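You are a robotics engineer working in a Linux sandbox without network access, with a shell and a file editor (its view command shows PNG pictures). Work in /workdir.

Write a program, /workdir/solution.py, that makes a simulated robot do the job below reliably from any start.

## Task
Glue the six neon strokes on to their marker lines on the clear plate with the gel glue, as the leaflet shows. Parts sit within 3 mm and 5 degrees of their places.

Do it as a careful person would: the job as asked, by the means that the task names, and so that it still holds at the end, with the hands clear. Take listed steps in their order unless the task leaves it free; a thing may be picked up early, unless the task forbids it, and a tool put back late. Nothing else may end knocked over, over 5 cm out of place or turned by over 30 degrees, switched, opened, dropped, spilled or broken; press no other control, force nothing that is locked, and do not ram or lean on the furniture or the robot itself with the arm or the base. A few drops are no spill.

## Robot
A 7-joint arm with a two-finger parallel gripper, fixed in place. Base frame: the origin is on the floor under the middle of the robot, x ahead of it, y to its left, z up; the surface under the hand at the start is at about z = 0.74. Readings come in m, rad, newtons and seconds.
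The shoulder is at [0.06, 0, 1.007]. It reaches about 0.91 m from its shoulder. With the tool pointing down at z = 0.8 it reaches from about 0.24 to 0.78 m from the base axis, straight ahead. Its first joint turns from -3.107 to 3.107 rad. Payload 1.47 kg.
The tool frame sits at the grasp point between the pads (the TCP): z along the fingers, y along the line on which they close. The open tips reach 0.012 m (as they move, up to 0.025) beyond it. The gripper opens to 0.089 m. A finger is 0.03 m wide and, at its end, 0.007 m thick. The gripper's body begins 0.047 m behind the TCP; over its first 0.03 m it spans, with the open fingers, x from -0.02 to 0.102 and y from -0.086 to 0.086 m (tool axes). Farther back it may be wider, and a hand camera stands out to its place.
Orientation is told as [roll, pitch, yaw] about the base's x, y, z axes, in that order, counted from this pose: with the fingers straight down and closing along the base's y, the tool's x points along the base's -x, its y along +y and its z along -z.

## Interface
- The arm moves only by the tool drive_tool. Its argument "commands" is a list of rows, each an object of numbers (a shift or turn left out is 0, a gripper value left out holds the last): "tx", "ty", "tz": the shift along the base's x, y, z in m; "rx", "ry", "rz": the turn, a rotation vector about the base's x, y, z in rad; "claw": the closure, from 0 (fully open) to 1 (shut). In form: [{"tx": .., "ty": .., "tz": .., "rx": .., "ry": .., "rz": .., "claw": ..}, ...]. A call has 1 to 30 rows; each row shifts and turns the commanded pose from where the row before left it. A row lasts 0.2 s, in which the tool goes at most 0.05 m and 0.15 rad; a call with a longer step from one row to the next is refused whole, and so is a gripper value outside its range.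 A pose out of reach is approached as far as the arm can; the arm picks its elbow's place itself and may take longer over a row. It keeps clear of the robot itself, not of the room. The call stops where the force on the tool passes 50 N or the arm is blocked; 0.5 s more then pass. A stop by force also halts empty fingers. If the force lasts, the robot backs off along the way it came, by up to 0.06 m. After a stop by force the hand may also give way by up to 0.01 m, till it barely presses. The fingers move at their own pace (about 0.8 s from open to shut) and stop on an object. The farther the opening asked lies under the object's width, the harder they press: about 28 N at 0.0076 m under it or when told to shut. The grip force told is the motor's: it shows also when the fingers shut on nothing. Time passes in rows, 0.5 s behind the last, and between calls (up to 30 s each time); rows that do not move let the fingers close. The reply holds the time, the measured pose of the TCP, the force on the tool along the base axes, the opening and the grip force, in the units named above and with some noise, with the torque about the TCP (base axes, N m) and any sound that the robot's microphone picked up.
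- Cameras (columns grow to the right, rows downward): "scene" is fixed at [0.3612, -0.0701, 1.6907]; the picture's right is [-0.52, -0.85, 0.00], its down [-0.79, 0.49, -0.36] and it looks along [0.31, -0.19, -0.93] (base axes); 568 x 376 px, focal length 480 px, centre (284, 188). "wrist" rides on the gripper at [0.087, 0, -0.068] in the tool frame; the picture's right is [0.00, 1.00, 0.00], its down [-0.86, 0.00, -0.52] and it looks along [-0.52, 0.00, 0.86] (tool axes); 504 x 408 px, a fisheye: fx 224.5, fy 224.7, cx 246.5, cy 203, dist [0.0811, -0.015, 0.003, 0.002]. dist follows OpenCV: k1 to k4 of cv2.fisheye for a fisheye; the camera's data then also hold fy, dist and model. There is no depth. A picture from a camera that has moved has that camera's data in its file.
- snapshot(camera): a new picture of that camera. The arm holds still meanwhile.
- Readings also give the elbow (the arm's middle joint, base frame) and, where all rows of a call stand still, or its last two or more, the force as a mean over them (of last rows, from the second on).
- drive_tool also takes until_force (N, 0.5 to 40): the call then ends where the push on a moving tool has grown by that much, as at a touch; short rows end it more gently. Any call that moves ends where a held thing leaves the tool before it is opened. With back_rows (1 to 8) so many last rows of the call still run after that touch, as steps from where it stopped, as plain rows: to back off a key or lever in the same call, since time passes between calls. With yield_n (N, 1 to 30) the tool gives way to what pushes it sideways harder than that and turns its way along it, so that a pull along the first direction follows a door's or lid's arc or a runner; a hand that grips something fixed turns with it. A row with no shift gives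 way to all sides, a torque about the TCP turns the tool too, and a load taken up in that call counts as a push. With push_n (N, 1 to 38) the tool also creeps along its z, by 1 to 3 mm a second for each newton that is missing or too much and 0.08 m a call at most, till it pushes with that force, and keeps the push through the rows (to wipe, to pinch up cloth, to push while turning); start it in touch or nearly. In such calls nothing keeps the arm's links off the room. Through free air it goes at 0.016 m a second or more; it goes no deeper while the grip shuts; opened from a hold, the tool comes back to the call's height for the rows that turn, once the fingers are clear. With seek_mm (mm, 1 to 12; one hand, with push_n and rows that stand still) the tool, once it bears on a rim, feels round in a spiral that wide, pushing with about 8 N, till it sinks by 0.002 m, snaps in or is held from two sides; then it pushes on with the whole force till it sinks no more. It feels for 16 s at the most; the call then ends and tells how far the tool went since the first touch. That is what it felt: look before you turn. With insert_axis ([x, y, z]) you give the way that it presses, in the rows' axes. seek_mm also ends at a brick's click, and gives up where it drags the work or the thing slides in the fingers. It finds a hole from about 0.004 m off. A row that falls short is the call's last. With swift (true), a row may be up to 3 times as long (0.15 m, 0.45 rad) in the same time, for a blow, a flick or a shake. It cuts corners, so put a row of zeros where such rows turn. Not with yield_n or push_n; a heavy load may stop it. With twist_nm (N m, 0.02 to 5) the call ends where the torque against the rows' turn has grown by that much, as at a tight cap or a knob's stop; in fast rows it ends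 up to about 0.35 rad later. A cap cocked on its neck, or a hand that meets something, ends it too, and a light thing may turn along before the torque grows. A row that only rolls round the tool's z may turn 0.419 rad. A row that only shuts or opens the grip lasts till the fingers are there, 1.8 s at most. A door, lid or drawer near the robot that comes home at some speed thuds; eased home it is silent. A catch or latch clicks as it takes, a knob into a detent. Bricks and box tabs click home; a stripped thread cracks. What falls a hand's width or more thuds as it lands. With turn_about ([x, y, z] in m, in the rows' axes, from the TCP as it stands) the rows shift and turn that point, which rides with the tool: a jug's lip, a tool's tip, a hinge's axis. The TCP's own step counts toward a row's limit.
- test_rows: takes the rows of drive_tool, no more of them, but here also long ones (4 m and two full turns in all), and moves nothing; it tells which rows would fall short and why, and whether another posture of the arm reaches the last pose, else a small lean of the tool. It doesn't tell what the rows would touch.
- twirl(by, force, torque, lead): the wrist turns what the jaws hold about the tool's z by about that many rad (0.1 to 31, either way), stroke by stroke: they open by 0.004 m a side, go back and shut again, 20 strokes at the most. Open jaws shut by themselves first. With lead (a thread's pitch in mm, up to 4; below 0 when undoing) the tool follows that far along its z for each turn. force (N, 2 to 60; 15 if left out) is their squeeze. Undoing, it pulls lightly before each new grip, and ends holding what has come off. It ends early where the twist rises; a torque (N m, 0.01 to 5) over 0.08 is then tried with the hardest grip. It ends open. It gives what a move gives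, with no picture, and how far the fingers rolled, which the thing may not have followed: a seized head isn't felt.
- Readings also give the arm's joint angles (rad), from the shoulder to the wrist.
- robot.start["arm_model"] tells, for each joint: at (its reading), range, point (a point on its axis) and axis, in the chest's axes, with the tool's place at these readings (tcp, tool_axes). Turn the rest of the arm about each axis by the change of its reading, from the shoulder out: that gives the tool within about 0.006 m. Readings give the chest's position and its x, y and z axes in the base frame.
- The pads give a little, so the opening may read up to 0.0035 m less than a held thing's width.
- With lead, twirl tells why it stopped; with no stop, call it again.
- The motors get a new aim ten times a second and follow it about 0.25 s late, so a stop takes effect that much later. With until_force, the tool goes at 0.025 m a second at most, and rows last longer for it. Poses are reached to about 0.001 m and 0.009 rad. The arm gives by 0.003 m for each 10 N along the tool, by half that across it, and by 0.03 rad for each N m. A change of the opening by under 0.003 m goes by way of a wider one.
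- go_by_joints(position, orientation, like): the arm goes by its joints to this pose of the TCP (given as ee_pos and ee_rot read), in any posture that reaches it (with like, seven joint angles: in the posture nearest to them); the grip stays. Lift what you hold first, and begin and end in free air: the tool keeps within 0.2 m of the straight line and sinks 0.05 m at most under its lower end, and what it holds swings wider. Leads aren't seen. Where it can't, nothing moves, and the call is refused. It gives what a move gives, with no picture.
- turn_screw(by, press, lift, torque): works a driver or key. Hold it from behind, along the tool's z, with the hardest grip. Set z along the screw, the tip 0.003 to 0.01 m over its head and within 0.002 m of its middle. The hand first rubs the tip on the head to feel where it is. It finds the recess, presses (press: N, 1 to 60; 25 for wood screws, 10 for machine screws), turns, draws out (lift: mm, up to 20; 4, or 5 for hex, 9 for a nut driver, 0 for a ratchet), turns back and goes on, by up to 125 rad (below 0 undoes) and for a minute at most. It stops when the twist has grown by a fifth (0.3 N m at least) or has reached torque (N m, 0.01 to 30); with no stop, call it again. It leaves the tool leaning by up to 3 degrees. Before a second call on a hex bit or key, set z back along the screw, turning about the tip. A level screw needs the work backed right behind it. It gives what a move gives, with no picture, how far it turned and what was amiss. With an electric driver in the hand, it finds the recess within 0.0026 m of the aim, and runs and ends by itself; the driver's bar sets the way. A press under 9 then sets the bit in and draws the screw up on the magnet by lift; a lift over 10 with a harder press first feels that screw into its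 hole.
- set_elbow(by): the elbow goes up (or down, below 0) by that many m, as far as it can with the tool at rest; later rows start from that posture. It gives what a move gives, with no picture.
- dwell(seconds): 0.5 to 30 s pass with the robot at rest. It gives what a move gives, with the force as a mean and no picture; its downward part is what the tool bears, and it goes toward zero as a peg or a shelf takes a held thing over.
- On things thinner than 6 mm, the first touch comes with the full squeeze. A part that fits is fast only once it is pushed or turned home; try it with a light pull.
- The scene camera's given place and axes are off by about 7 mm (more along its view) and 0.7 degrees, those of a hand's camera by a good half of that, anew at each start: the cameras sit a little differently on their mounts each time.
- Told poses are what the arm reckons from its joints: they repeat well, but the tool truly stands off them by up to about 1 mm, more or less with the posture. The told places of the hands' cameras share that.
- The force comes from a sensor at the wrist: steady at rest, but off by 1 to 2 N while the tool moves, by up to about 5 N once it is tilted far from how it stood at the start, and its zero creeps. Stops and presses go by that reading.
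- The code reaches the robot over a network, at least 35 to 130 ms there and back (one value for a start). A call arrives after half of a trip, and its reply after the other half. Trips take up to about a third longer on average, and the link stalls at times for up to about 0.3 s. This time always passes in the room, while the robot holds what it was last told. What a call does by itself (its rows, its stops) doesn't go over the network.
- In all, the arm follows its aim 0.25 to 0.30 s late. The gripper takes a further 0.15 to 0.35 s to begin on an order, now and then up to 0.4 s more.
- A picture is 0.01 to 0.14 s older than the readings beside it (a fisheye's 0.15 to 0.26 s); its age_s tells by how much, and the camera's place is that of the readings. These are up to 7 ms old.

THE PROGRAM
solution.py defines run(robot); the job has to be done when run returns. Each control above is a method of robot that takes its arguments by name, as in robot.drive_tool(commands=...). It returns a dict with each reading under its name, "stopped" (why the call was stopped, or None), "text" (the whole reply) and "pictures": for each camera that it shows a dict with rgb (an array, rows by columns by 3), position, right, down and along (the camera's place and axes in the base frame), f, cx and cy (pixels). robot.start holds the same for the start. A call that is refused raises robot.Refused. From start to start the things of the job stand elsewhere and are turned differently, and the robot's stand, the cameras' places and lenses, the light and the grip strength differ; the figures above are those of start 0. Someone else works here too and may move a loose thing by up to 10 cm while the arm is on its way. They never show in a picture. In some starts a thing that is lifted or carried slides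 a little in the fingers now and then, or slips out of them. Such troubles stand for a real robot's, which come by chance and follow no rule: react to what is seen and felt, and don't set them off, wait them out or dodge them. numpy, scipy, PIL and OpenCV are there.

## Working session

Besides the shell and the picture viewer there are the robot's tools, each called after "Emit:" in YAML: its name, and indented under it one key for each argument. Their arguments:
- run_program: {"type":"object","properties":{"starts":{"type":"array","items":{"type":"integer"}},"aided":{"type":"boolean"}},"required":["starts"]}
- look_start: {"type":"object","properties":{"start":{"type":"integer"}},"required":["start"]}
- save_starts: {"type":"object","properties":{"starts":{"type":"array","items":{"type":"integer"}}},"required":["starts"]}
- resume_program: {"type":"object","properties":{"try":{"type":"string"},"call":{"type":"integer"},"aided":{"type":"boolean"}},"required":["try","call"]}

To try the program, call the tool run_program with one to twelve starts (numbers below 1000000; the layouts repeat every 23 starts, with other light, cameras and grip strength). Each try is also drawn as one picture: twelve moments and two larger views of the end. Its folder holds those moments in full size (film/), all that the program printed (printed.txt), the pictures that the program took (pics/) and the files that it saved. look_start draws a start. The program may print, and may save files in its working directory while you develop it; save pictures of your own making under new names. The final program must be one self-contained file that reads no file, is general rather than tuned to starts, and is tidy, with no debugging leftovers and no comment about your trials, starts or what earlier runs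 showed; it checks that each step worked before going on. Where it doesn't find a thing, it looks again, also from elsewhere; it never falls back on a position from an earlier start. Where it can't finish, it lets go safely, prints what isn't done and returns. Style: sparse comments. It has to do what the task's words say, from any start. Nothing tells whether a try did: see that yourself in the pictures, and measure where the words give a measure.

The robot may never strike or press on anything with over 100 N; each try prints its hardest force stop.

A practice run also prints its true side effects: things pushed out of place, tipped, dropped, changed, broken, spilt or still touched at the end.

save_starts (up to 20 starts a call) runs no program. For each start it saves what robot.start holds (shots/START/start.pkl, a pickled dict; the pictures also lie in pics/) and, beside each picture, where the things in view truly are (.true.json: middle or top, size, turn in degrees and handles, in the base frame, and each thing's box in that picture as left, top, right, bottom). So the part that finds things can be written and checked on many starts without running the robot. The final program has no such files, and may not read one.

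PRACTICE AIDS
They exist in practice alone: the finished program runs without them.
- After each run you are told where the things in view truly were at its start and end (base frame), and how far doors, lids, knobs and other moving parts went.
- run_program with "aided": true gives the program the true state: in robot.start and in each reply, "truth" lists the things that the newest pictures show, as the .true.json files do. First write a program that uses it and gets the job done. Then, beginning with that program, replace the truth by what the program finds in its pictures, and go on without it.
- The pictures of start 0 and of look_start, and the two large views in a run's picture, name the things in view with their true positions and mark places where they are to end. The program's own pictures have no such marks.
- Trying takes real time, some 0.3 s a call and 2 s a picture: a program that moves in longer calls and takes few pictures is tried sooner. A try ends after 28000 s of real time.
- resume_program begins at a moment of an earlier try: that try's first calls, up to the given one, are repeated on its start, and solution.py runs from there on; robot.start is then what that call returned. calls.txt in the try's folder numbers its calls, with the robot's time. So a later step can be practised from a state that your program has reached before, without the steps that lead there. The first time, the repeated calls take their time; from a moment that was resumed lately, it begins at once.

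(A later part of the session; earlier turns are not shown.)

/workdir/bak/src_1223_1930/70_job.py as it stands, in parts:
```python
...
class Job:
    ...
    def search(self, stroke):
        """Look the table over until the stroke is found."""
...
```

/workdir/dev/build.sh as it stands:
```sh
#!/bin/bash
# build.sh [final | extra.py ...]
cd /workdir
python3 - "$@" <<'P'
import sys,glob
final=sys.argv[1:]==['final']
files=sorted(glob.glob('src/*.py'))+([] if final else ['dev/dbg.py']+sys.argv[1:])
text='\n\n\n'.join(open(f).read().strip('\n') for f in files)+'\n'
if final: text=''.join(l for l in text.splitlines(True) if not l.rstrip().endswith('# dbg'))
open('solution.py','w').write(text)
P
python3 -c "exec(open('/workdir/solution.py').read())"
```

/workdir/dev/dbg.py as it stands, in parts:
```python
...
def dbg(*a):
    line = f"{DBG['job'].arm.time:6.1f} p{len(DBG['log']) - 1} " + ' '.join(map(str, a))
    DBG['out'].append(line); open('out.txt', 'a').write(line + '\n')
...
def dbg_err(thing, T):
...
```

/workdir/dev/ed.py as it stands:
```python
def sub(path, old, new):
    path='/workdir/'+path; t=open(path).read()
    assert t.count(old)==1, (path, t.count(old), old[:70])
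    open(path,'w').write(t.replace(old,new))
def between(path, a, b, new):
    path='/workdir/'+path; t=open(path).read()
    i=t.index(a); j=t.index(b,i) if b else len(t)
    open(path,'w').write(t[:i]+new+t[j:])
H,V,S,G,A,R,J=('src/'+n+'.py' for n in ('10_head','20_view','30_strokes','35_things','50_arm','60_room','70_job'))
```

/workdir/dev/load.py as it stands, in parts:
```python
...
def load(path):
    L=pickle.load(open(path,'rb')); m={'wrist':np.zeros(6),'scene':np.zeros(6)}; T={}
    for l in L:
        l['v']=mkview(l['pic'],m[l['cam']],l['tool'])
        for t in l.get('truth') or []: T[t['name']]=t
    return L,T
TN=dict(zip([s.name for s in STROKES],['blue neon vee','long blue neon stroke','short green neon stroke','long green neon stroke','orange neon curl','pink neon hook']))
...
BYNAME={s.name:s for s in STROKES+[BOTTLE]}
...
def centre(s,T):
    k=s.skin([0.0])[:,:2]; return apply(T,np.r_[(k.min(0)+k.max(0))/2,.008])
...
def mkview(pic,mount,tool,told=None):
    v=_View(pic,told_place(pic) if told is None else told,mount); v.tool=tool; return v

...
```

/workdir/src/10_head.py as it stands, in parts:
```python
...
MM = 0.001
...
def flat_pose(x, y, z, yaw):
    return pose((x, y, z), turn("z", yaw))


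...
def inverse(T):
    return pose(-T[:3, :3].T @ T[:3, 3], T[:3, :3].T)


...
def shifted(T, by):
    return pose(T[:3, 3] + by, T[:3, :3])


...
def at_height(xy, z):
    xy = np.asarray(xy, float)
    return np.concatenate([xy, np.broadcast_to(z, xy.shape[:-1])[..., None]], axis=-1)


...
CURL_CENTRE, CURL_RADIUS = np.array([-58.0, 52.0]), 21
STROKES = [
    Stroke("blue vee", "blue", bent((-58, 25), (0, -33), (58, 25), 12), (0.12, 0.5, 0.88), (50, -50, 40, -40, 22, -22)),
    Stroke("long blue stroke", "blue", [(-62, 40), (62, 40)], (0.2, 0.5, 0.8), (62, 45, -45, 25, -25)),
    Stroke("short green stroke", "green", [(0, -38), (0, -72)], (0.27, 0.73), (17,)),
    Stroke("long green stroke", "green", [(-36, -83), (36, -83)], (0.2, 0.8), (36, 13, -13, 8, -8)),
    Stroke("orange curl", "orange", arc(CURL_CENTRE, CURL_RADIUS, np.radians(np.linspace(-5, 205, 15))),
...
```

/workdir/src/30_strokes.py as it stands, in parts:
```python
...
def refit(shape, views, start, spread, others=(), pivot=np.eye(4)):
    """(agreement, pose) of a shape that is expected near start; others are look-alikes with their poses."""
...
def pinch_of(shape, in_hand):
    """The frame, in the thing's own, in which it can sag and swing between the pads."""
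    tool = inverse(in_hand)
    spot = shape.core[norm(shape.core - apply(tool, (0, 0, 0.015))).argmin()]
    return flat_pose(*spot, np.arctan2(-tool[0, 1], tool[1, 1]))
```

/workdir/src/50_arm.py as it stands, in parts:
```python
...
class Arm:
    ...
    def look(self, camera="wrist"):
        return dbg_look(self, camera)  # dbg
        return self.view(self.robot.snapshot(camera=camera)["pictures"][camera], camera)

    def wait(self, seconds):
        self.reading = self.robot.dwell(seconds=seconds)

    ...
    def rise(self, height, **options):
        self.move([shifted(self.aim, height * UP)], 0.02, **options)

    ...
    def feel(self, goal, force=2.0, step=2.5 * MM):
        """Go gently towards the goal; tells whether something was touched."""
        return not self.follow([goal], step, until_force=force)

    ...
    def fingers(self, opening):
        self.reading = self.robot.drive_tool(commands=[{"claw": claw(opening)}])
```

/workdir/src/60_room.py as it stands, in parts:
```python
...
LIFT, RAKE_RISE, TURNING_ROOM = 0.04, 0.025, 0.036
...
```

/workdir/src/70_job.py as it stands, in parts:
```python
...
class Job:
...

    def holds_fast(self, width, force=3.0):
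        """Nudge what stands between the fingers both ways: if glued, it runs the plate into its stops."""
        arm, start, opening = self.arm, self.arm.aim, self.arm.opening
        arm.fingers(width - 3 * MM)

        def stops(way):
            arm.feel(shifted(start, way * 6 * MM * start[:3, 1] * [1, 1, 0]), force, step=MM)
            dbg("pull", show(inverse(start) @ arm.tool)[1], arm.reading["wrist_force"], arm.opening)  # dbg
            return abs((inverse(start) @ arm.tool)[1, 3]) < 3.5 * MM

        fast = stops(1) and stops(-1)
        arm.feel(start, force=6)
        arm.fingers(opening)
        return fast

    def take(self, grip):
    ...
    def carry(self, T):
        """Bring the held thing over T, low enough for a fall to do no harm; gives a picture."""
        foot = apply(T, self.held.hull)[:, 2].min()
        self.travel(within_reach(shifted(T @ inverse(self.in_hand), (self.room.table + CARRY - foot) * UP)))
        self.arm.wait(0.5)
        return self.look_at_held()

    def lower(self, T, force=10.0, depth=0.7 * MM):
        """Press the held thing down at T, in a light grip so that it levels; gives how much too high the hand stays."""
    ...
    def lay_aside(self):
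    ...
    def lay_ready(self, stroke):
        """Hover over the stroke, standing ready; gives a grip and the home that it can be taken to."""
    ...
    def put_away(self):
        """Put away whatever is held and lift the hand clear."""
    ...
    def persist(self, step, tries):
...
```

Emit:
run_program:
  starts: [147,148,151,153]
  aided: true

```text
start 147: the program ran to its end; ended at 767 s after 511 calls; force stops 0; side effects: none; picture: runs/050_start147/film.png
truly, at the start (base frame, m): blue neon vee middle [0.563, 0.334, 0.748], turned 89.0 degrees; long blue neon stroke middle [0.399, 0.377, 0.748], turned 7.0 degrees; short green neon stroke middle [0.724, -0.066, 0.748], turned 67.0 degrees; long green neon stroke middle [0.599, -0.184, 0.748], turned 43.0 degrees; orange neon curl middle [0.38, 0.223, 0.748], turned 33.0 degrees; pink neon hook middle [0.428, -0.171, 0.748], turned -81.0 degrees; new module middle [0.52, 0.525, 0.749], turned -84.0 degrees; marked clear plate middle [0.57, 0.07, 0.745], turned -90.0 degrees
truly, at the end (base frame, m): blue neon vee middle [0.568, 0.07, 0.755], turned -90.0 degrees; long blue neon stroke middle [0.609, 0.069, 0.755], turned -90.0 degrees; short green neon stroke middle [0.514, 0.071, 0.755], turned 89.0 degrees; long green neon stroke middle [0.488, 0.07, 0.755], turned 90.0 degrees; orange neon curl middle [0.63, 0.128, 0.756], turned -90.0 degrees; pink neon hook middle [0.638, 0.032, 0.755], turned -90.0 degrees; marked clear plate middle [0.57, 0.07, 0.745], turned -90.0 degrees; gel glue bottle middle [0.686, -0.125, 0.8], turned -91.0 degrees; cocktail sign leaflet middle [0.869, 0.07, 0.873], turned -90.0 degrees

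start 148: the program ran to its end; ended at 595 s after 450 calls; force stops 0; side effects: none; picture: runs/050_start148/film.png
truly, at the start (base frame, m): blue neon vee middle [0.495, 0.079, 0.748], turned 55.0 degrees; long blue neon stroke middle [0.392, -0.088, 0.748], turned -56.0 degrees; short green neon stroke middle [0.391, -0.333, 0.748], turned -38.0 degrees; long green neon stroke middle [0.533, -0.514, 0.748], turned -11.0 degrees; orange neon curl middle [0.64, 0.051, 0.748], turned -132.0 degrees; pink neon hook middle [0.581, -0.388, 0.748], turned 47.0 degrees; marked clear plate middle [0.57, -0.18, 0.745], turned -90.0 degrees; gel glue bottle middle [0.685, -0.375, 0.8], turned -90.0 degrees
truly, at the end (base frame, m): blue neon vee middle [0.569, -0.082, 0.755], turned -36.0 degrees; long blue neon stroke middle [0.61, -0.179, 0.756], turned -90.0 degrees; short green neon stroke middle [0.391, -0.333, 0.748], turned -38.0 degrees; long green neon stroke middle [0.533, -0.514, 0.748], turned -11.0 degrees; orange neon curl middle [0.64, 0.051, 0.748], turned -132.0 degrees; pink neon hook middle [0.579, -0.389, 0.748], turned 49.0 degrees; gel glue bottle middle [0.519, -0.186, 0.76], turned -129.0 degrees; marked clear plate middle [0.57, -0.18, 0.745], turned -90.0 degrees; cocktail sign leaflet middle [0.825, -0.192, 0.873], turned -87.0 degrees; scrap tray middle [0.645, 0.235, 0.752], turned -90.0 degrees
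the arm did not get there (stopped in row 20: the held thing left the tool; the commanded pose is now the measured one); trying again
the arm did not get there (out of reach); trying again
the arm did not get there (stopped in row 3: the held thing left the tool; the commanded pose is now the measured one); trying again
the arm did not get there (stopped in row 13: the held thing left the tool; the commanded pose is now the measured one); trying again
stopped: the glue bottle has stuck to the plate where it fell
not done: the short green stroke is not glued on its line
not done: the long green stroke is not glued on its line
not done: the orange curl is not glued on its line
not done: the pink hook is not glued on its line
not done: the glue bottle is not back in its holder

start 151: the program ran to its end; ended at 703 s after 491 calls; force stops 0; side effects: none; picture: runs/050_start151/film.png
truly, at the start (base frame, m): blue neon vee middle [0.502, 0.131, 0.748], turned -166.0 degrees; long blue neon stroke middle [0.334, -0.067, 0.748], turned 22.0 degrees; short green neon stroke middle [0.727, -0.283, 0.748], turned -148.0 degrees; long green neon stroke middle [0.499, -0.398, 0.748], turned 27.0 degrees; orange neon curl middle [0.59, -0.015, 0.748], turned -38.0 degrees; pink neon hook middle [0.371, -0.22, 0.748], turned -85.0 degrees; new module middle [0.52, 0.275, 0.749], turned -84.0 degrees; scrap tray middle [0.645, 0.235, 0.752], turned -90.0 degrees; arrow sign board middle [0.57, 0.465, 0.763], turned -90.0 degrees
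truly, at the end (base frame, m): blue neon vee middle [0.568, -0.18, 0.756], turned -90.0 degrees; long blue neon stroke middle [0.61, -0.179, 0.755], turned 90.0 degrees; short green neon stroke middle [0.515, -0.18, 0.755], turned -90.0 degrees; long green neon stroke middle [0.487, -0.18, 0.755], turned 90.0 degrees; orange neon curl middle [0.631, -0.123, 0.755], turned -91.0 degrees; pink neon hook middle [0.639, -0.217, 0.756], turned -90.0 degrees; marked clear plate middle [0.57, -0.18, 0.745], turned -90.0 degrees; gel glue bottle middle [0.686, -0.376, 0.8], turned -90.0 degrees; cocktail sign leaflet middle [0.869, -0.18, 0.873], turned -90.0 degrees

start 153: the program ran to its end; ended at 818 s after 560 calls; force stops 0; side effects: none; picture: runs/050_start153/film.png
truly, at the start (base frame, m): blue neon vee middle [0.58, 0.011, 0.748], turned -151.0 degrees; long blue neon stroke middle [0.472, -0.031, 0.748], turned 89.0 degrees; short green neon stroke middle [0.387, -0.46, 0.748], turned 60.0 degrees; long green neon stroke middle [0.424, -0.327, 0.748], turned -54.0 degrees; orange neon curl middle [0.71, -0.057, 0.748], turned -55.0 degrees; pink neon hook middle [0.589, -0.487, 0.748], turned 115.0 degrees
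truly, at the end (base frame, m): blue neon vee middle [0.568, -0.23, 0.756], turned -90.0 degrees; long blue neon stroke middle [0.61, -0.23, 0.756], turned 90.0 degrees; short green neon stroke middle [0.514, -0.23, 0.756], turned 90.0 degrees; long green neon stroke middle [0.487, -0.23, 0.755], turned -90.0 degrees; orange neon curl middle [0.629, -0.172, 0.755], turned -90.0 degrees; pink neon hook middle [0.637, -0.267, 0.755], turned -90.0 degrees; marked clear plate middle [0.57, -0.23, 0.745], turned -90.0 degrees; gel glue bottle middle [0.686, -0.425, 0.8], turned -90.0 degrees; cocktail sign leaflet middle [0.867, -0.238, 0.873], turned -89.0 degrees
the fingers did not close on the pink hook; trying again
```

```bash
cd /workdir; for s in 147 148 151 153; do echo "# $s"; grep "BOND\|glue age" runs/050_start$s/out.txt | sed 's/), (/ /g; s/, /:/g' | cut -c1-200; done; python3 dev/sum.py 50 148 153 | cut -c1-220
```

```text
# 147
 114.7 p19 glue age 41.8
 159.1 p20 BOND [(-0.2:0.2 0.4:1.6 0.4:1.8 0.5:2.8 0.6:4.3 0.6:4.3 1.1:5.9 1.1:5.7 1.1:7.3 1.1:7.2 1.2:8.6 1.4:10.0 1.4:9.9 1.4:11.8)]
 231.6 p30 glue age 37.1
 276.2 p31 BOND [(-0.7:0.0 0.1:2.0 0.1:2.2 0.1:4.0 0.1:4.0 0.2:5.9 0.2:5.9 0.2:7.4 0.3:9.5 0.3:9.4 0.4:11.3 0.4:12.6 0.4:12.7 0.5:14.1)]
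 375.6 p43 glue age 33.4
 420.1 p44 BOND [(-0.1:0.1 0.5:0.8 0.8:2.2 0.8:2.5 0.8:3.2 0.8:4.6 0.8:4.5 0.9:5.8 0.9:6.6 0.9:6.6 0.9:8.0 0.9:8.1 7.0:0.1)]
 480.0 p54 glue age 32.6
 525.1 p55 BOND [(0.5:1.2 0.8:2.9 0.8:3.0 0.9:3.6 0.9:3.5 1.0:6.4 1.0:6.4 1.0:8.1 1.0:8.0 1.1:10.1 1.1:10.2 1.1:10.2 1.1:11.5 1.1:11.5)]
 590.7 p65 glue age 33.6
 635.7 p66 BOND [(-0.3:0.2 -0.3:1.5 -0.3:1.4 -0.3:2.7 -0.3:3.3 -0.3:3.6 -0.3:5.0 -0.3:4.8 -0.2:5.5 -0.1:6.2 -0.1:6.1 -0.1:7.6 -0.1:7.6 -0.1:7.6)]
 703.4 p76 glue age 40.4
 748.1 p77 BOND [(-0.3:-0.1 0.3:0.7 0.6:1.2 0.7:3.8 0.7:3.7 0.7:3.5 0.8:6.9 0.8:7.0 0.8:6.9 0.9:10.1 0.9:10.0 0.9:10.0 1.0:13.2 1.0:13.0)]
# 148
 177.2 p30 BOND [(0.3:-0.1 1.8:-0.2 1.7:0.1 2.7:0.1 2.7:0.1 4.0:0.2 4.0:0.0 4.0:0.1 5.0:0.2 5.5:0.1 6.4:0.3 6.4:0.0 7.7:0.0 7.7:0.0)]
 198.7 p30 BOND [(0.9:-0.1 1.9:-0.1 1.8:0.0 3.2:0.1 3.1:0.0 3.1:0.1 3.9:0.2 4.7:0.0 5.5:0.3 5.5:0.0 6.8:0.2 6.8:0.1 6.8:-0.0 7.8:-0.1)]
 263.9 p40 glue age 40.7
 307.9 p41 BOND [(0.5:-0.8 1.0:2.2 1.0:2.4 1.1:4.0 1.2:3.9 1.2:5.4 1.2:7.0 1.3:7.0 1.3:8.4 1.4:9.8 1.4:10.6 1.4:10.7 1.4:10.6 2.0:13.0)]
 569.7 p90 BOND [(0.0:-0.2 0.9:0.0 0.8:-0.0 1.9:0.0 1.8:-0.1 2.9:-0.1 2.9:-0.2 4.0:-0.0 3.9:-0.0 5.2:-0.2 5.2:-0.2 6.1:0.1 6.1:-0.1 7.3:0.0)]
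 591.4 p90 BOND [(0.4:-0.2 1.3:-0.1 1.3:-0.1 2.5:-0.2 2.5:-0.3 2.4:0.0 3.3:-0.3 3.2:-0.1 4.7:0.1 4.6:-0.3 5.9:-0.0 5.8:-0.1 6.6:-0.0 6.6:-0.1)]
# 151
 115.5 p19 glue age 37.5
 157.9 p20 BOND [(0.2:0.2 0.8:2.0 0.8:3.2 0.8:5.2 0.8:5.0 0.9:7.1 0.9:7.0 1.1:9.3 1.1:9.2 1.1:11.2 1.1:11.1 1.2:13.2 1.2:13.1 1.2:15.1)]
 223.2 p30 glue age 35.8
 265.4 p31 BOND [(1.1:0.4 1.1:0.4 1.3:3.2 1.3:3.0 1.3:3.0 1.5:4.3 1.5:4.3 1.6:6.0 1.6:6.1 1.6:6.2 1.7:7.6 1.7:7.7 1.7:8.3 1.8:9.9)]
 326.6 p41 glue age 33.5
 369.5 p42 BOND [(-0.1:-0.1 0.2:2.0 0.2:3.5 0.2:3.4 0.2:4.5 0.2:4.4 0.3:6.5 0.3:6.3 0.3:6.4 0.3:7.7 0.3:7.6 0.4:9.6 0.4:9.6 0.4:9.5)]
 431.1 p52 glue age 31.6
 474.9 p53 BOND [(-0.4:0.0 0.2:1.4 0.4:2.1 0.4:2.2 0.5:3.3 0.5:5.0 0.5:4.9 0.6:6.6 0.6:7.3 0.6:7.3 0.7:8.9 0.7:8.8 0.7:10.8 0.9:11.6)]
 542.4 p63 glue age 38.0
 586.2 p64 BOND [(0.2:-0.2 0.4:2.4 0.4:2.5 0.4:2.8 0.5:4.3 0.5:5.1 0.6:5.1 0.6:5.7 0.6:5.7 0.5:7.0 0.5:6.9 0.5:6.9 0.5:7.5 0.5:8.6)]
 641.9 p74 glue age 31.0
 684.5 p75 BOND [(0.0:0.0 0.8:0.0 1.1:2.6 1.1:2.6 1.1:3.5 1.1:3.4 1.2:6.2 1.2:6.0 1.2:6.0 1.3:9.1 1.3:9.2 1.2:11.4 1.2:12.5 1.2:12.4)]
# 153
 120.2 p19 glue age 42.1
 164.5 p20 BOND [(-0.4:-0.1 -0.3:2.1 -0.3:2.2 -0.0:3.7 0.0:5.4 0.0:5.4 0.0:7.1 0.1:8.6 0.2:10.3 0.2:10.2 0.2:11.8 0.2:13.4 0.2:15.0 0.3:14.9)]
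 233.5 p30 glue age 38.9
 277.6 p31 BOND [(0.8:0.5 0.9:0.5 1.1:2.5 1.1:2.4 1.1:4.9 1.1:4.8 1.2:6.3 1.2:6.2 1.2:6.2 1.2:7.7 1.2:7.8 1.3:9.2 1.3:9.3 1.5:10.8)]
 345.8 p41 glue age 42.0
 389.6 p42 BOND [(-0.4:0.1 0.6:0.7 0.7:0.8 0.8:2.4 0.8:2.4 0.8:4.1 0.8:4.1 0.9:5.6 0.9:5.6 1.0:6.6 1.0:6.6 1.0:6.6 1.1:7.7 1.1:8.2)]
 458.3 p52 glue age 33.2
 502.7 p53 BOND [(0.2:-0.2 0.3:2.6 0.3:2.5 0.3:4.3 0.3:4.2 0.4:6.5 0.4:6.6 0.5:8.4 0.5:8.2 0.5:9.9 0.5:9.9 0.6:11.6 0.6:11.6 1.0:13.9)]
 560.2 p63 glue age 32.1
 605.8 p64 BOND [(0.4:-0.1 1.2:1.0 1.2:1.0 1.4:2.0 1.4:2.1 1.4:3.7 1.4:3.8 1.6:5.4 1.6:5.3 1.6:6.8 1.6:6.5 1.6:8.1 1.6:7.8 1.7:9.2)]
 758.9 p88 glue age 36.1
 803.3 p89 BOND [(0.4:-0.0 0.5:2.6 0.5:2.6 0.6:4.5 0.6:4.5 0.7:6.2 0.7:6.1 0.8:7.8 0.8:7.9 0.9:9.3 0.9:9.3 1.0:10.7 1.0:10.5 1.0:11.8)]
# 050_start148
  level 0.7471 0.747
    !  112.5 p18 TROUBLE the arm did not get there (stopped in row 20: the held thing left the tool; the commanded pose is now the measured one) 
    !  129.4 p25 made out blue vee 0.87 Tumbled [570.1 -84. 748. -0.9 -1.8 -36.9] 2
    !  147.9 p29 made out blue vee 0.89 Stroke [569.6 -83.7 748.4 0. 0.1 -36.5] 0
    !  147.9 p29 twin 0 0.656 0.23 h 8.8
    !  147.9 p29 twin 180 0 0.251 h 6.4
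    !  147.9 p29 seen Stroke err [-0.2 -0.4 1.4] -1 tilt 0
    !  177.2 p30 BOND [(0.3, -0.1), (1.8, -0.2), (1.7, 0.1), (2.7, 0.1), (2.7, 0.1), (4.0, 0.2), (4.0, 0.0), (4.0, 0.1), (5.0, 0.2), (5.5, 0.1), (6.4, 0.3), (6.4, 0.0), (7.7, 0.0), (7.7, 0.0)]
    !  198.7 p30 BOND [(0.9, -0.1), (1.9, -0.1), (1.8, 0.0), (3.2, 0.1), (3.1, 0.0), (3.1, 0.1), (3.9, 0.2), (4.7, 0.0), (5.5, 0.3), (5.5, 0.0), (6.8, 0.2), (6.8, 0.1), (6.8, -0.0), (7.8, -0.1)]
  blue vee   
    !  307.9 p41 BOND [(0.5, -0.8), (1.0, 2.2), (1.0, 2.4), (1.1, 4.0), (1.2, 3.9), (1.2, 5.4), (1.2, 7.0), (1.3, 7.0), (1.3, 8.4), (1.4, 9.8), (1.4, 10.6), (1.4, 10.7), (1.4, 10.6), (2.0, 13.0)]
  long blue   age 40.7 [1. 0. 1.] 0.0 tilt 0
    !  338.2 p46 hold glue bottle 0.76 [ 3.9 -0.6 -34. -0.3 -7.2 -0. ] 0.0256 old err [ 4.4 -0.3 32.7] tilt 1 new err [ 2.3 -0.4 -1.7] tilt 1
    !  347.4 p48 TROUBLE the arm did not get there (out of reach) 
    !  365.7 p55 made out glue bottle 0.9 Fallen [ 594.7 -340.3 741. 1.9 -0.3 130.1] 2
    !  381.3 p59 made out glue bottle 0.88 Fallen [ 595.4 -340.5 740.7 1. -0.5 130.4] 1
    !  381.3 p59 seen Fallen err [-0.1 0.2 0.2] tilt 90
    !  401.8 p60 TROUBLE the arm did not get there (stopped in row 3: the held thing left the tool; the commanded pose is now the measured one) 
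    !  421.6 p67 made out glue bottle 0.9 Fallen [ 599. -349. 738.8 -1.9 1.3 128.7] 2
    !  437.4 p71 made out glue bottle 0.88 Fallen [ 598.9 -348.6 741.1 0.5 -0.2 129.7] 0
    !  437.4 p71 seen Fallen err [0.1 0.1 0.6] tilt 90
    !  497.5 p78 TROUBLE the arm did not get there (stopped in row 13: the held thing left the tool; the commanded pose is now the measured one) 
    !  523.1 p85 made out glue bottle 0.85 Fallen [ 505.3 -176. 748.2 2. -0.7 141.7] 2
    !  539.0 p89 made out glue bottle 0.92 Fallen [ 505.8 -176.4 747.7 0.8 -0.3 140.6] 1
  short gree 
# 050_start153
  level 0.747 0.747
    !  164.5 p20 BOND [(-0.4, -0.1), (-0.3, 2.1), (-0.3, 2.2), (-0.0, 3.7), (0.0, 5.4), (0.0, 5.4), (0.0, 7.1), (0.1, 8.6), (0.2, 10.3), (0.2, 10.2), (0.2, 11.8), (0.2, 13.4), (0.2, 15.0), (0.3, 14.9)]
  blue vee    age 42.1 [1. 1. 1.] 0.0 tilt 0
    !  277.6 p31 BOND [(0.8, 0.5), (0.9, 0.5), (1.1, 2.5), (1.1, 2.4), (1.1, 4.9), (1.1, 4.8), (1.2, 6.3), (1.2, 6.2), (1.2, 6.2), (1.2, 7.7), (1.2, 7.8), (1.3, 9.2), (1.3, 9.3), (1.5, 10.8)]
  long blue   age 38.9 [ 0. -1. 1.] 180.0 tilt 0
    !  389.6 p42 BOND [(-0.4, 0.1), (0.6, 0.7), (0.7, 0.8), (0.8, 2.4), (0.8, 2.4), (0.8, 4.1), (0.8, 4.1), (0.9, 5.6), (0.9, 5.6), (1.0, 6.6), (1.0, 6.6), (1.0, 6.6), (1.1, 7.7), (1.1, 8.2)]
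  short gree  age 42.0 [ 0. -1. 1.] 180.0 tilt 1
    !  502.7 p53 BOND [(0.2, -0.2), (0.3, 2.6), (0.3, 2.5), (0.3, 4.3), (0.3, 4.2), (0.4, 6.5), (0.4, 6.6), (0.5, 8.4), (0.5, 8.2), (0.5, 9.9), (0.5, 9.9), (0.6, 11.6), (0.6, 11.6), (1.0, 13.9)]
  long green  age 33.2 [0. 0. 0.] 0.0 tilt 0
    !  605.8 p64 BOND [(0.4, -0.1), (1.2, 1.0), (1.2, 1.0), (1.4, 2.0), (1.4, 2.1), (1.4, 3.7), (1.4, 3.8), (1.6, 5.4), (1.6, 5.3), (1.6, 6.8), (1.6, 6.5), (1.6, 8.1), (1.6, 7.8), (1.7, 9.2)]
  orange cur  age 32.1 [-0.4 0. 0. ] 0.0 tilt 0
    !  663.1 p73 TROUBLE the fingers did not close on the pink hook 
    !  667.0 p76 over pink hook 0.0 [0. 0. 0.] err [-77.4 -16.3 0. ] -13 tilt 0 cost 0.0
    !  803.3 p89 BOND [(0.4, -0.0), (0.5, 2.6), (0.5, 2.6), (0.6, 4.5), (0.6, 4.5), (0.7, 6.2), (0.7, 6.1), (0.8, 7.8), (0.8, 7.9), (0.9, 9.3), (0.9, 9.3), (1.0, 10.7), (1.0, 10.5), (1.0, 11.8)]
    !  814.7 p92 final blue vee 0.69 [0.43 0.24] TRUE [0. 0. 1.] 0.0 tilt 0
  pink hook   r0/0.05 r0/0.05 age 36.1 [-1. 0.6 0. ] 0.0 tilt 0
```

```bash
cd /workdir; python3 - <<'E'
exec(open('/workdir/dev/ed.py').read())
sub(J,"def holds_fast(self, width, force=3.0):","def holds_fast(self, width, force=2.0):")
sub(J,"            arm.feel(shifted(start, way * 6 * MM * start[:3, 1] * [1, 1, 0]), force, step=MM)\n","            arm.feel(shifted(start, way * (4.5 + force / 2) * MM * start[:3, 1] * [1, 1, 0]), force, step=0.5 * MM)\n")
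sub(J,"        arm.feel(start, force=6)\n","        arm.feel(start, force=4, step=MM)\n")
E
cat > dev/t76.py <<'E'
exec(open('/workdir/dev/load.py').read())
import re,os,sys
C=[]
for d in sorted(sum([glob.glob(f'/workdir/runs/{int(a):03d}_*') for a in sys.argv[1:]],[])):
    if not os.path.exists(d+'/log.pkl'): continue
    L=pickle.load(open(d+'/log.pkl','rb'))
    for line in open(d+'/out.txt'):
        if ' carry ' in line:
            i=int(re.search(r' p(\d+) ',line)[1]); c=L[i]; t={t['name']:t for t in c['truth']}.get(TN[c['held']])
            if t: C.append(dict({k:v for k,v in c.items() if k!='truth'},d=d[14:],i=i,t=t,area=int(re.search(r' (\d+) 0\.',line)[1])))
pickle.dump(C,open('/tmp/carry.pkl','wb')); print(len(C))
E
python3 dev/t76.py 41 42 45 49
cat > dev/t77.py <<'E'
exec(open('/workdir/dev/load.py').read())
C=pickle.load(open('/tmp/carry.pkl','rb'))
for name in BYNAME:
    if name=='glue bottle': continue
    s=BYNAME[name]; rows=[]
    for c in C:
        if c['held']!=name: continue
        v=mkview(c['pic'],c['mount'],c['tool'],c['told']); start=c['tool']@c['in_hand']; pinch=pinch_of(s,c['in_hand'])
        if name[0]=='o':
            tool=inverse(c['in_hand']); pinch=flat_pose(*(at_height(CURL_CENTRE*MM,.01)-s.home[:3,3]),np.arctan2(-tool[0,1],tool[1,1]))
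        others=[(BYNAME[k],T) for k,T in c['strokes'].items() if k!=name and k!='glue bottle']
        F=(start@pinch)[:3,:3]; row=[((c['t']['centre']-centre(s,start))@F)[[0,2]]*1000,[c['t']['tilt'],c['area']]]
        for sp in ((.005,.3*MM,0,0,0,.05),(.005,.3*MM,0,0,.05,.05),(.005,.3*MM,.002,0,.05,.05)):
            sc,T=refit(s,[v],start,sp,others,pinch); row.append([((centre(s,T)-centre(s,start))@F)[0]*1000,sc])
        rows.append(np.concatenate(row))
    A=np.array(rows); ok=np.abs(A[:,1])<3; print(name,len(A),'true sd',A[ok,0].std().round(2),'resid mean',(A[ok][:,[4,6,8]]-A[ok][:,:1]).mean(0),'sd',(A[ok][:,[4,6,8]]-A[ok][:,:1]).std(0))
    for a in A:
        if abs(a[0])>1.6 or abs(a[1])>3 or np.abs(a[[4,6]]).max()>2.2: print('    ',a)
E
python3 dev/t77.py
```

```text
288
blue vee 51 true sd 0.76 resid mean [ 0.28 -0.55 -0.22] sd [0.78 1.39 0.88]
     [-1.55  0.19  0.    0.   -0.28  0.87 -2.46  0.81 -0.07  0.94]
     [ 0.36 -0.23  0.    0.   -0.14  0.93 -3.6   0.86 -1.55  0.95]
     [-1.99 -0.72  0.    0.   -0.59  0.82 -0.26  0.85 -1.4   0.81]
     [  -3.61  -14.79   23.   2000.     -6.08    0.38   -2.85    0.41   -9.62    0.38]
     [-1.09 -0.41  0.    0.    0.37  0.71 -2.7   0.78 -1.77  0.94]
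     [-0.39 -0.38  0.    0.   -0.2   0.74 -2.73  0.81 -1.32  0.96]
     [ 2.3  -1.89  0.    0.    0.29  0.73 -1.67  0.75  0.13  0.89]
     [-0.63  0.36  0.    0.    0.32  0.87 -3.2   0.82 -0.71  0.94]
     [-1.13  0.5   0.    0.    0.71  0.77 -2.34  0.83 -0.54  0.94]
     [ -0.38  -3.42   4.   432.    -5.64   0.77  -2.62   0.79  -4.22   0.75]
     [ 0.16 -0.27  0.   28.    0.33  0.8  -2.73  0.86 -0.78  0.94]
     [-1.03 -1.21  0.    0.   -0.3   0.86 -2.46  0.91 -0.55  0.91]
     [-0.33 -1.84  0.    0.   -0.04  0.88 -2.76  0.91 -1.63  0.95]
     [-1.33 -0.11  0.    0.   -0.36  0.73 -3.11  0.79 -1.64  0.94]
     [  -1.     -7.08   13.   1604.     -3.5     0.47   -0.76    0.76   -4.38    0.67]
     [-0.68  0.04  0.    0.   -0.23  0.93 -2.54  0.88 -0.69  0.94]
long blue stroke 48 true sd 0.64 resid mean [-0.94 -2.98 -3.  ] sd [0.75 2.4  1.98]
     [ 0.63  0.21  0.    0.    0.03  0.94 -8.43  0.94 -7.8   0.94]
     [ 0.23  0.7   0.    0.   -1.09  0.91 -2.62  0.95 -2.97  0.95]
     [ 0.83 -0.2   0.    0.   -1.02  0.96 -3.97  0.96 -4.2   0.96]
     [-0.01  0.1   1.    0.   -0.49  0.98 -4.51  0.98 -0.89  0.95]
     [ 1.3  -0.9   0.    0.    0.27  0.96 -2.43  0.96 -0.88  0.96]
     [ 1.15 -1.7   1.    0.   -0.69  0.91 -5.95  0.93 -5.31  0.91]
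     [ 2.31 -0.48  0.    0.    0.06  0.96 -3.92  0.93 -3.43  0.91]
     [ 0.31 -0.29  0.    0.   -0.43  0.96 -5.33  0.97 -4.57  0.96]
     [ 0.48  0.3   0.    0.   -0.78  0.98 -3.87  0.97 -3.55  0.95]
     [ 0.05 -0.59  0.    0.   -0.92  0.95 -5.21  0.97 -4.75  0.98]
     [ 1.07 -1.    0.    0.   -0.49  0.94 -7.97  0.93 -6.59  0.94]
     [ 1.08 -0.71  0.    0.   -0.36  0.95 -2.29  0.96 -1.92  0.96]
     [-0.07 -0.8   0.    0.   -1.94  0.94 -3.57  0.96 -5.33  0.98]
     [-0.   -0.09  1.    0.   -0.78  0.94 -5.02  0.97 -4.61  0.97]
     [ 0.41 -0.69  0.    0.   -0.69  0.94 -4.05  0.99 -3.11  0.99]
     [ 0.08 -1.29  0.    0.   -2.08  0.96 -5.09  0.97 -4.02  0.97]
     [ 0.51 -1.6   0.    0.   -1.67  0.94 -8.29  0.96 -6.12  0.94]
     [-0.26  0.3   0.    0.   -2.65  0.98 -3.12  0.98 -3.43  0.98]
     [ 1.64 -3.8   1.    0.    0.04  0.96 -1.53  0.98 -0.53  0.96]
     [ 0.71  0.21  0.    0.   -0.94  0.97 -2.5   0.98 -2.77  0.98]
     [ 0.77  0.9   0.    0.   -0.12  0.97 -3.9   0.97 -3.58  0.97]
     [-0.38  0.6   2.    0.   -0.32  0.9  -2.69  0.93 -3.33  0.92]
     [ 0.06 -2.3   0.    0.   -2.37  0.97 -3.33  0.98 -1.82  0.98]
     [ 0.48 -0.59  0.    0.   -0.34  0.97 -2.94  0.97 -2.92  0.97]
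     [-1.38 -0.51  0.    0.   -1.34  0.98 -3.12  0.98 -2.5   0.98]
     [ 0.35  0.5   0.    0.   -0.25  0.94 -2.38  0.92 -2.63  0.94]
short green stroke 49 true sd 0.68 resid mean [-0.16 -0.21 -0.28] sd [0.79 0.79 0.87]
     [-0.26 -1.63  0.    0.   -3.3   0.94 -3.3   0.92 -3.71  0.93]
     [ 0.98 -3.46  1.    0.    0.    0.    0.    0.    0.    0.  ]
long green stroke 48 true sd 0.62 resid mean [-0.13 -0.74 -1.56] sd [0.71 1.34 1.83]
     [-0.46 -0.65  1.    0.   -0.46  0.86 -2.37  0.93 -2.49  0.93]
     [-0.84  1.2   0.    0.    0.32  0.5  -3.11  0.78 -6.08  0.83]
     [-1.05 -0.9   0.    0.   -0.63  0.82 -2.58  0.84 -3.23  0.84]
     [ 1.02  1.06  0.    0.    0.13  0.44 -3.9   0.56 -5.45  0.61]
     [ 0.17  0.11  0.    0.   -0.19  0.76 -2.36  0.79 -4.01  0.79]
     [ 0.28  0.11  0.    0.   -0.29  0.67 -2.83  0.78 -4.7   0.78]
     [-0.16 -0.19  0.    0.   -0.31  0.61 -3.68  0.69 -4.75  0.71]
     [-0.13  0.7   0.    0.   -0.75  0.61 -3.08  0.89 -4.05  0.94]
     [-0.75  0.06  0.    0.   -0.77  0.93 -2.82  0.93 -2.8   0.93]
orange curl 46 true sd 0.98 resid mean [ 0.18 -0.22 -1.12] sd [0.55 1.36 2.38]
     [-1.67 -0.21  2.    0.   -1.61  0.82 -0.63  0.92 -0.85  0.91]
     [-1.03 -1.1   0.    0.   -0.28  0.56 -2.42  0.85 -4.82  0.7 ]
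     [-0.97 -0.1   0.   16.    0.31  0.55 -2.38  0.82 -6.11  0.39]
     [-1.65  0.26  1.    0.   -0.61  0.83  0.01  0.93  0.18  0.91]
     [-2.22  0.32  3.    0.   -1.88  0.85 -1.    0.95 -1.02  0.95]
     [ 2.29  0.1   3.   16.    1.19  0.71  0.04  0.76 -2.42  0.49]
     [-0.53 -0.4   0.    0.   -0.31  0.58 -2.45  0.86 -4.01  0.8 ]
     [-1.08 -0.49  0.    0.   -0.92  0.75 -3.1   0.84 -5.2   0.75]
     [-2.39 -0.18  2.   16.   -2.07  0.86 -1.54  0.94 -1.9   0.95]
     [-2.36  0.03  1.   40.   -2.15  0.87 -1.44  0.95 -0.85  0.96]
     [ -2.32  -1.99   3.   124.    -2.79   0.76  -1.79   0.93  -2.15   0.93]
     [ -2.53  -0.74   4.   100.    -3.27   0.77  -2.36   0.95  -3.02   0.93]
     [ 0.53 -1.08  0.   16.    0.19  0.57 -2.28  0.83 -4.82  0.64]
     [-1.65 -0.1   0.    0.   -1.45  0.99 -0.87  0.99 -0.27  0.99]
pink hook 46 true sd 0.95 resid mean [-0.82 -0.43 -0.85] sd [1.18 1.26 3.01]
     [ 1.83 -0.52  0.   16.    0.71  0.26  0.16  0.27  8.59  0.56]
     [ 1.6  -2.43  1.   32.   -2.58  0.48 -3.2   0.25 -7.93  0.29]
     [ 2.87  0.27  1.    0.   -1.    0.67 -0.44  0.67 -2.98  0.72]
     [-0.09 -0.41  0.   24.   -2.44  0.61 -1.23  0.61 -4.59  0.61]
     [-1.83 -0.38  0.    0.   -0.95  0.96 -0.71  0.96 -0.29  0.95]
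     [-1.26 -0.23  1.   24.   -2.8   0.37 -1.94  0.37 -5.    0.42]
     [ 0.66 -4.33  3.   16.   -1.01  0.3  -0.97  0.3  -5.4   0.3 ]
     [ 0.56  0.03  0.   16.   -2.25  0.6  -1.18  0.55 -3.41  0.55]
     [ 0.68 -3.04  1.   60.   -3.04  0.53 -2.41  0.2  -8.21  0.25]
```

```bash
cd /workdir; cat > dev/exp_curl.py <<'E'
_grasp = Job.grasp
def grasp2(self, thing, *a):
    _grasp(self, thing, *a)
    if thing is STROKES[4]:
        self.arm.wait(0.5); self.arm.look(); dbg("CLOSED", round(self.arm.opening, 4), dbg_err(thing, self.held_at))
Job.grasp = grasp2
_ways = placing_ways
def placing_ways(room, stroke):
    return [w for w in _ways(room, stroke) if w[0].cost > 0.2]
def work(self):
    self.persist(self.survey, 3); s = STROKES[4]; room = self.room; rng = np.random.default_rng(1)
    def once(_):
        self.put_away()
        grip, home = self.lay_ready(s)
        self.take(grip)
        self.arm.wait(0.5); self.arm.look(); dbg("LIFTED", round(self.arm.opening, 4), dbg_err(s, self.held_at))
        self.carry(room.plate @ home); dbg("carry", s.name, 0, round(self.arm.opening, 4), dbg_err(s, self.held_at))
        self.lower(room.plate @ home); self.arm.look(); dbg("PRESSED", round(self.arm.opening, 4), dbg_err(s, self.held_at))
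        self.arm.fingers(0); self.arm.rise(LIFT)
        self.lay_aside()
    for k in range(9): self.persist(once, 4)
Job.work = work
E
dev/build.sh dev/exp_curl.py
```

```text
(no output)
```

Emit:
run_program:
  starts: [136,145,148,126,131,147]
  aided: true

```text
start 136: the program ran to its end; ended at 617 s after 525 calls; force stops 0; side effects: none; picture: runs/051_start136/film.png
truly, at the start (base frame, m): blue neon vee middle [0.579, 0.237, 0.748], turned -96.0 degrees; long blue neon stroke middle [0.45, 0.166, 0.748], turned 26.0 degrees; short green neon stroke middle [0.432, 0.041, 0.748], turned 39.0 degrees; long green neon stroke middle [0.569, -0.314, 0.748], turned -55.0 degrees; orange neon curl middle [0.782, 0.261, 0.748], turned 119.0 degrees; pink neon hook middle [0.476, -0.317, 0.748], turned 6.0 degrees; new module middle [0.52, 0.425, 0.749], turned -84.0 degrees
truly, at the end (base frame, m): blue neon vee middle [0.579, 0.237, 0.748], turned -96.0 degrees; long blue neon stroke middle [0.45, 0.166, 0.748], turned 26.0 degrees; short green neon stroke middle [0.432, 0.041, 0.748], turned 39.0 degrees; long green neon stroke middle [0.569, -0.314, 0.748], turned -55.0 degrees; orange neon curl middle [0.657, 0.158, 0.748], turned -90.0 degrees; pink neon hook middle [0.476, -0.317, 0.748], turned 6.0 degrees; marked clear plate middle [0.57, -0.03, 0.745], turned -90.0 degrees; scrap tray middle [0.645, 0.385, 0.752], turned -90.0 degrees; new module middle [0.52, 0.425, 0.749], turned -84.0 degrees; cocktail sign leaflet middle [0.841, -0.087, 0.873], turned -90.0 degrees; gel glue bottle middle [0.685, -0.225, 0.8], turned -90.0 degrees
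the arm did not get there (stopped in row 9: the held thing left the tool; the commanded pose is now the measured one); trying again
the fingers did not close on the orange curl; trying again

start 145: the program ran to its end; ended at 1159 s after 940 calls; force stops 0; side effects: none; picture: runs/051_start145/film.png
truly, at the start (base frame, m): blue neon vee middle [0.645, 0.041, 0.748], turned 128.0 degrees; long blue neon stroke middle [0.46, -0.025, 0.748], turned 33.0 degrees; short green neon stroke middle [0.576, -0.073, 0.748], turned -49.0 degrees; long green neon stroke middle [0.512, -0.513, 0.748], turned -102.0 degrees; orange neon curl middle [0.416, 0.061, 0.748], turned -95.0 degrees; pink neon hook middle [0.387, -0.198, 0.748], turned 9.0 degrees; marked clear plate middle [0.57, -0.23, 0.745], turned -90.0 degrees; gel glue bottle middle [0.685, -0.425, 0.8], turned -90.0 degrees; cocktail sign leaflet middle [0.844, -0.164, 0.873], turned -88.0 degrees; new module middle [0.52, 0.225, 0.749], turned -84.0 degrees; scrap tray middle [0.645, 0.185, 0.752], turned -90.0 degrees
truly, at the end (base frame, m): blue neon vee middle [0.645, 0.041, 0.748], turned 128.0 degrees; long blue neon stroke middle [0.46, -0.025, 0.748], turned 33.0 degrees; short green neon stroke middle [0.576, -0.073, 0.748], turned -49.0 degrees; long green neon stroke middle [0.512, -0.513, 0.748], turned -102.0 degrees; orange neon curl middle [0.513, -0.421, 0.748], turned -90.0 degrees; pink neon hook middle [0.387, -0.198, 0.748], turned 9.0 degrees; gel glue bottle middle [0.685, -0.425, 0.8], turned -90.0 degrees; marked clear plate middle [0.57, -0.23, 0.745], turned -90.0 degrees; cocktail sign leaflet middle [0.844, -0.164, 0.873], turned -88.0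 degrees; green neon reel middle [0.845, -0.675, 0.758], turned -84.0 degrees
the arm did not get there (stopped in row 1: the held thing left the tool; the commanded pose is now the measured one); trying again
the fingers did not close on the orange curl; trying again
the arm did not get there (stopped in row 9: the held thing left the tool; the commanded pose is now the measured one); trying again
the arm did not get there (stopped in row 22: the held thing left the tool; the commanded pose is now the measured one); trying again
the orange curl slipped out of the fingers; trying again
the arm did not get there (stopped in row 18: the held thing left the tool; the commanded pose is now the measured one); trying again
the orange curl slipped out of the fingers; trying again
the arm did not get there (stopped in row 12: the held thing left the tool; the commanded pose is now the measured one); trying again
the arm did not get there (stopped in row 2: the held thing left the tool; the commanded pose is now the measured one); trying again

start 148: the program ran to its end; ended at 557 s after 498 calls; force stops 0; side effects: none; picture: runs/051_start148/film.png
truly, at the start (base frame, m): blue neon vee middle [0.495, 0.079, 0.748], turned 55.0 degrees; long blue neon stroke middle [0.392, -0.088, 0.748], turned -56.0 degrees; short green neon stroke middle [0.391, -0.333, 0.748], turned -38.0 degrees; long green neon stroke middle [0.533, -0.514, 0.748], turned -11.0 degrees; orange neon curl middle [0.64, 0.051, 0.748], turned -132.0 degrees; pink neon hook middle [0.581, -0.388, 0.748], turned 47.0 degrees; marked clear plate middle [0.57, -0.18, 0.745], turned -90.0 degrees; gel glue bottle middle [0.685, -0.375, 0.8], turned -90.0 degrees
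truly, at the end (base frame, m): blue neon vee middle [0.495, 0.079, 0.748], turned 55.0 degrees; long blue neon stroke middle [0.392, -0.088, 0.748], turned -56.0 degrees; short green neon stroke middle [0.391, -0.333, 0.748], turned -38.0 degrees; long green neon stroke middle [0.533, -0.514, 0.748], turned -11.0 degrees; orange neon curl middle [0.598, -0.013, 0.748], turned -60.0 degrees; pink neon hook middle [0.581, -0.388, 0.748], turned 47.0 degrees; marked clear plate middle [0.57, -0.18, 0.745], turned -90.0 degrees; scrap tray middle [0.645, 0.235, 0.752], turned -90.0 degrees; cocktail sign leaflet middle [0.825, -0.192, 0.873], turned -87.0 degrees; new module middle [0.52, 0.275, 0.749], turned -84.0 degrees; gel glue bottle middle [0.685, -0.375, 0.8], turned -90.0 degrees
the orange curl slipped out of the fingers; trying again
the arm did not get there (stopped in row 7: the held thing left the tool; the commanded pose is now the measured one); trying again

start 126: the program ran to its end; ended at 488 s after 429 calls; force stops 0; side effects: none; picture: runs/051_start126/film.png
truly, at the start (base frame, m): blue neon vee middle [0.623, 0.076, 0.748], turned 177.0 degrees; long blue neon stroke middle [0.391, -0.084, 0.748], turned 133.0 degrees; short green neon stroke middle [0.565, -0.36, 0.748], turned 75.0 degrees; long green neon stroke middle [0.462, -0.282, 0.748], turned 33.0 degrees; orange neon curl middle [0.751, 0.152, 0.748], turned 84.0 degrees; pink neon hook middle [0.654, -0.275, 0.748], turned -178.0 degrees; new module middle [0.57, 0.325, 0.749], turned -84.0 degrees; arrow sign board middle [0.62, 0.515, 0.763], turned -90.0 degrees; scrap tray middle [0.695, 0.285, 0.752], turned -90.0 degrees
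truly, at the end (base frame, m): blue neon vee middle [0.623, 0.076, 0.748], turned 177.0 degrees; long blue neon stroke middle [0.391, -0.084, 0.748], turned 133.0 degrees; short green neon stroke middle [0.565, -0.36, 0.748], turned 75.0 degrees; long green neon stroke middle [0.462, -0.282, 0.748], turned 33.0 degrees; orange neon curl middle [0.477, 0.035, 0.748], turned -61.0 degrees; pink neon hook middle [0.654, -0.275, 0.748], turned -178.0 degrees; marked clear plate middle [0.62, -0.13, 0.745], turned -90.0 degrees; new module middle [0.57, 0.325, 0.749], turned -84.0 degrees; scrap tray middle [0.695, 0.285, 0.752], turned -90.0 degrees; gel glue bottle middle [0.735, -0.325, 0.8], turned -90.0 degrees
the orange curl slipped out of the fingers; trying again

start 131: the program ran to its end; ended at 992 s after 785 calls; force stops 0; side effects: none; picture: runs/051_start131/film.png
truly, at the start (base frame, m): blue neon vee middle [0.736, 0.151, 0.748], turned -158.0 degrees; long blue neon stroke middle [0.454, 0.142, 0.748], turned -1.0 degrees; short green neon stroke middle [0.439, -0.168, 0.748], turned -162.0 degrees; long green neon stroke middle [0.411, 0.006, 0.748], turned 150.0 degrees; orange neon curl middle [0.778, 0.044, 0.748], turned 73.0 degrees; pink neon hook middle [0.634, -0.392, 0.748], turned -124.0 degrees; marked clear plate middle [0.62, -0.08, 0.745], turned -90.0 degrees; new module middle [0.57, 0.375, 0.749], turned -84.0 degrees; scrap tray middle [0.695, 0.335, 0.752], turned -90.0 degrees
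truly, at the end (base frame, m): blue neon vee middle [0.736, 0.151, 0.748], turned -158.0 degrees; long blue neon stroke middle [0.454, 0.142, 0.748], turned -1.0 degrees; short green neon stroke middle [0.439, -0.168, 0.748], turned -162.0 degrees; long green neon stroke middle [0.411, 0.006, 0.748], turned 150.0 degrees; orange neon curl middle [0.635, 0.047, 0.75], turned -84.0 degrees; pink neon hook middle [0.634, -0.392, 0.748], turned -124.0 degrees; marked clear plate middle [0.62, -0.08, 0.745], turned -90.0 degrees; scrap tray middle [0.695, 0.335, 0.752], turned -90.0 degrees; cocktail sign leaflet middle [0.919, -0.08, 0.873], turned -90.0 degrees; gel glue bottle middle [0.735, -0.275, 0.8], turned -90.0 degrees; new module middle [0.57, 0.375, 0.749], turned -84.0 degrees
the arm did not get there (stopped in row 29: the held thing left the tool; the commanded pose is now the measured one); trying again
the arm did not get there (stopped in row 1: the held thing left the tool; the commanded pose is now the measured one); trying again
the arm did not get there (stopped in row 9: the held thing left the tool; the commanded pose is now the measured one); trying again
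the arm did not get there (stopped in row 10: the held thing left the tool; the commanded pose is now the measured one); trying again
the arm did not get there (stopped in row 9: the held thing left the tool; the commanded pose is now the measured one); trying again
the arm did not get there (stopped in row 9: the held thing left the tool; the commanded pose is now the measured one); trying again
stopped: the orange curl has stuck to the plate where it fell
not done: the blue vee is not glued on its line
not done: the long blue stroke is not glued on its line
not done: the short green stroke is not glued on its line
not done: the long green stroke is not glued on its line
not done: the orange curl is not glued on its line
not done: the pink hook is not glued on its line

start 147: the program ran to its end; ended at 395 s after 343 calls; force stops 0; side effects: none; picture: runs/051_start147/film.png
truly, at the start (base frame, m): blue neon vee middle [0.563, 0.334, 0.748], turned 89.0 degrees; long blue neon stroke middle [0.399, 0.377, 0.748], turned 7.0 degrees; short green neon stroke middle [0.724, -0.066, 0.748], turned 67.0 degrees; long green neon stroke middle [0.599, -0.184, 0.748], turned 43.0 degrees; orange neon curl middle [0.38, 0.223, 0.748], turned 33.0 degrees; pink neon hook middle [0.428, -0.171, 0.748], turned -81.0 degrees; new module middle [0.52, 0.525, 0.749], turned -84.0 degrees; marked clear plate middle [0.57, 0.07, 0.745], turned -90.0 degrees
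truly, at the end (base frame, m): blue neon vee middle [0.563, 0.334, 0.748], turned 89.0 degrees; long blue neon stroke middle [0.399, 0.377, 0.748], turned 7.0 degrees; short green neon stroke middle [0.724, -0.066, 0.748], turned 67.0 degrees; long green neon stroke middle [0.599, -0.184, 0.748], turned 43.0 degrees; orange neon curl middle [0.59, -0.1, 0.748], turned -60.0 degrees; pink neon hook middle [0.428, -0.171, 0.748], turned -81.0 degrees; gel glue bottle middle [0.685, -0.125, 0.8], turned -90.0 degrees; marked clear plate middle [0.57, 0.07, 0.745], turned -90.0 degrees; cocktail sign leaflet middle [0.869, 0.07, 0.873], turned -90.0 degrees; green neon reel middle [0.845, -0.375, 0.758], turned -84.0 degrees
```

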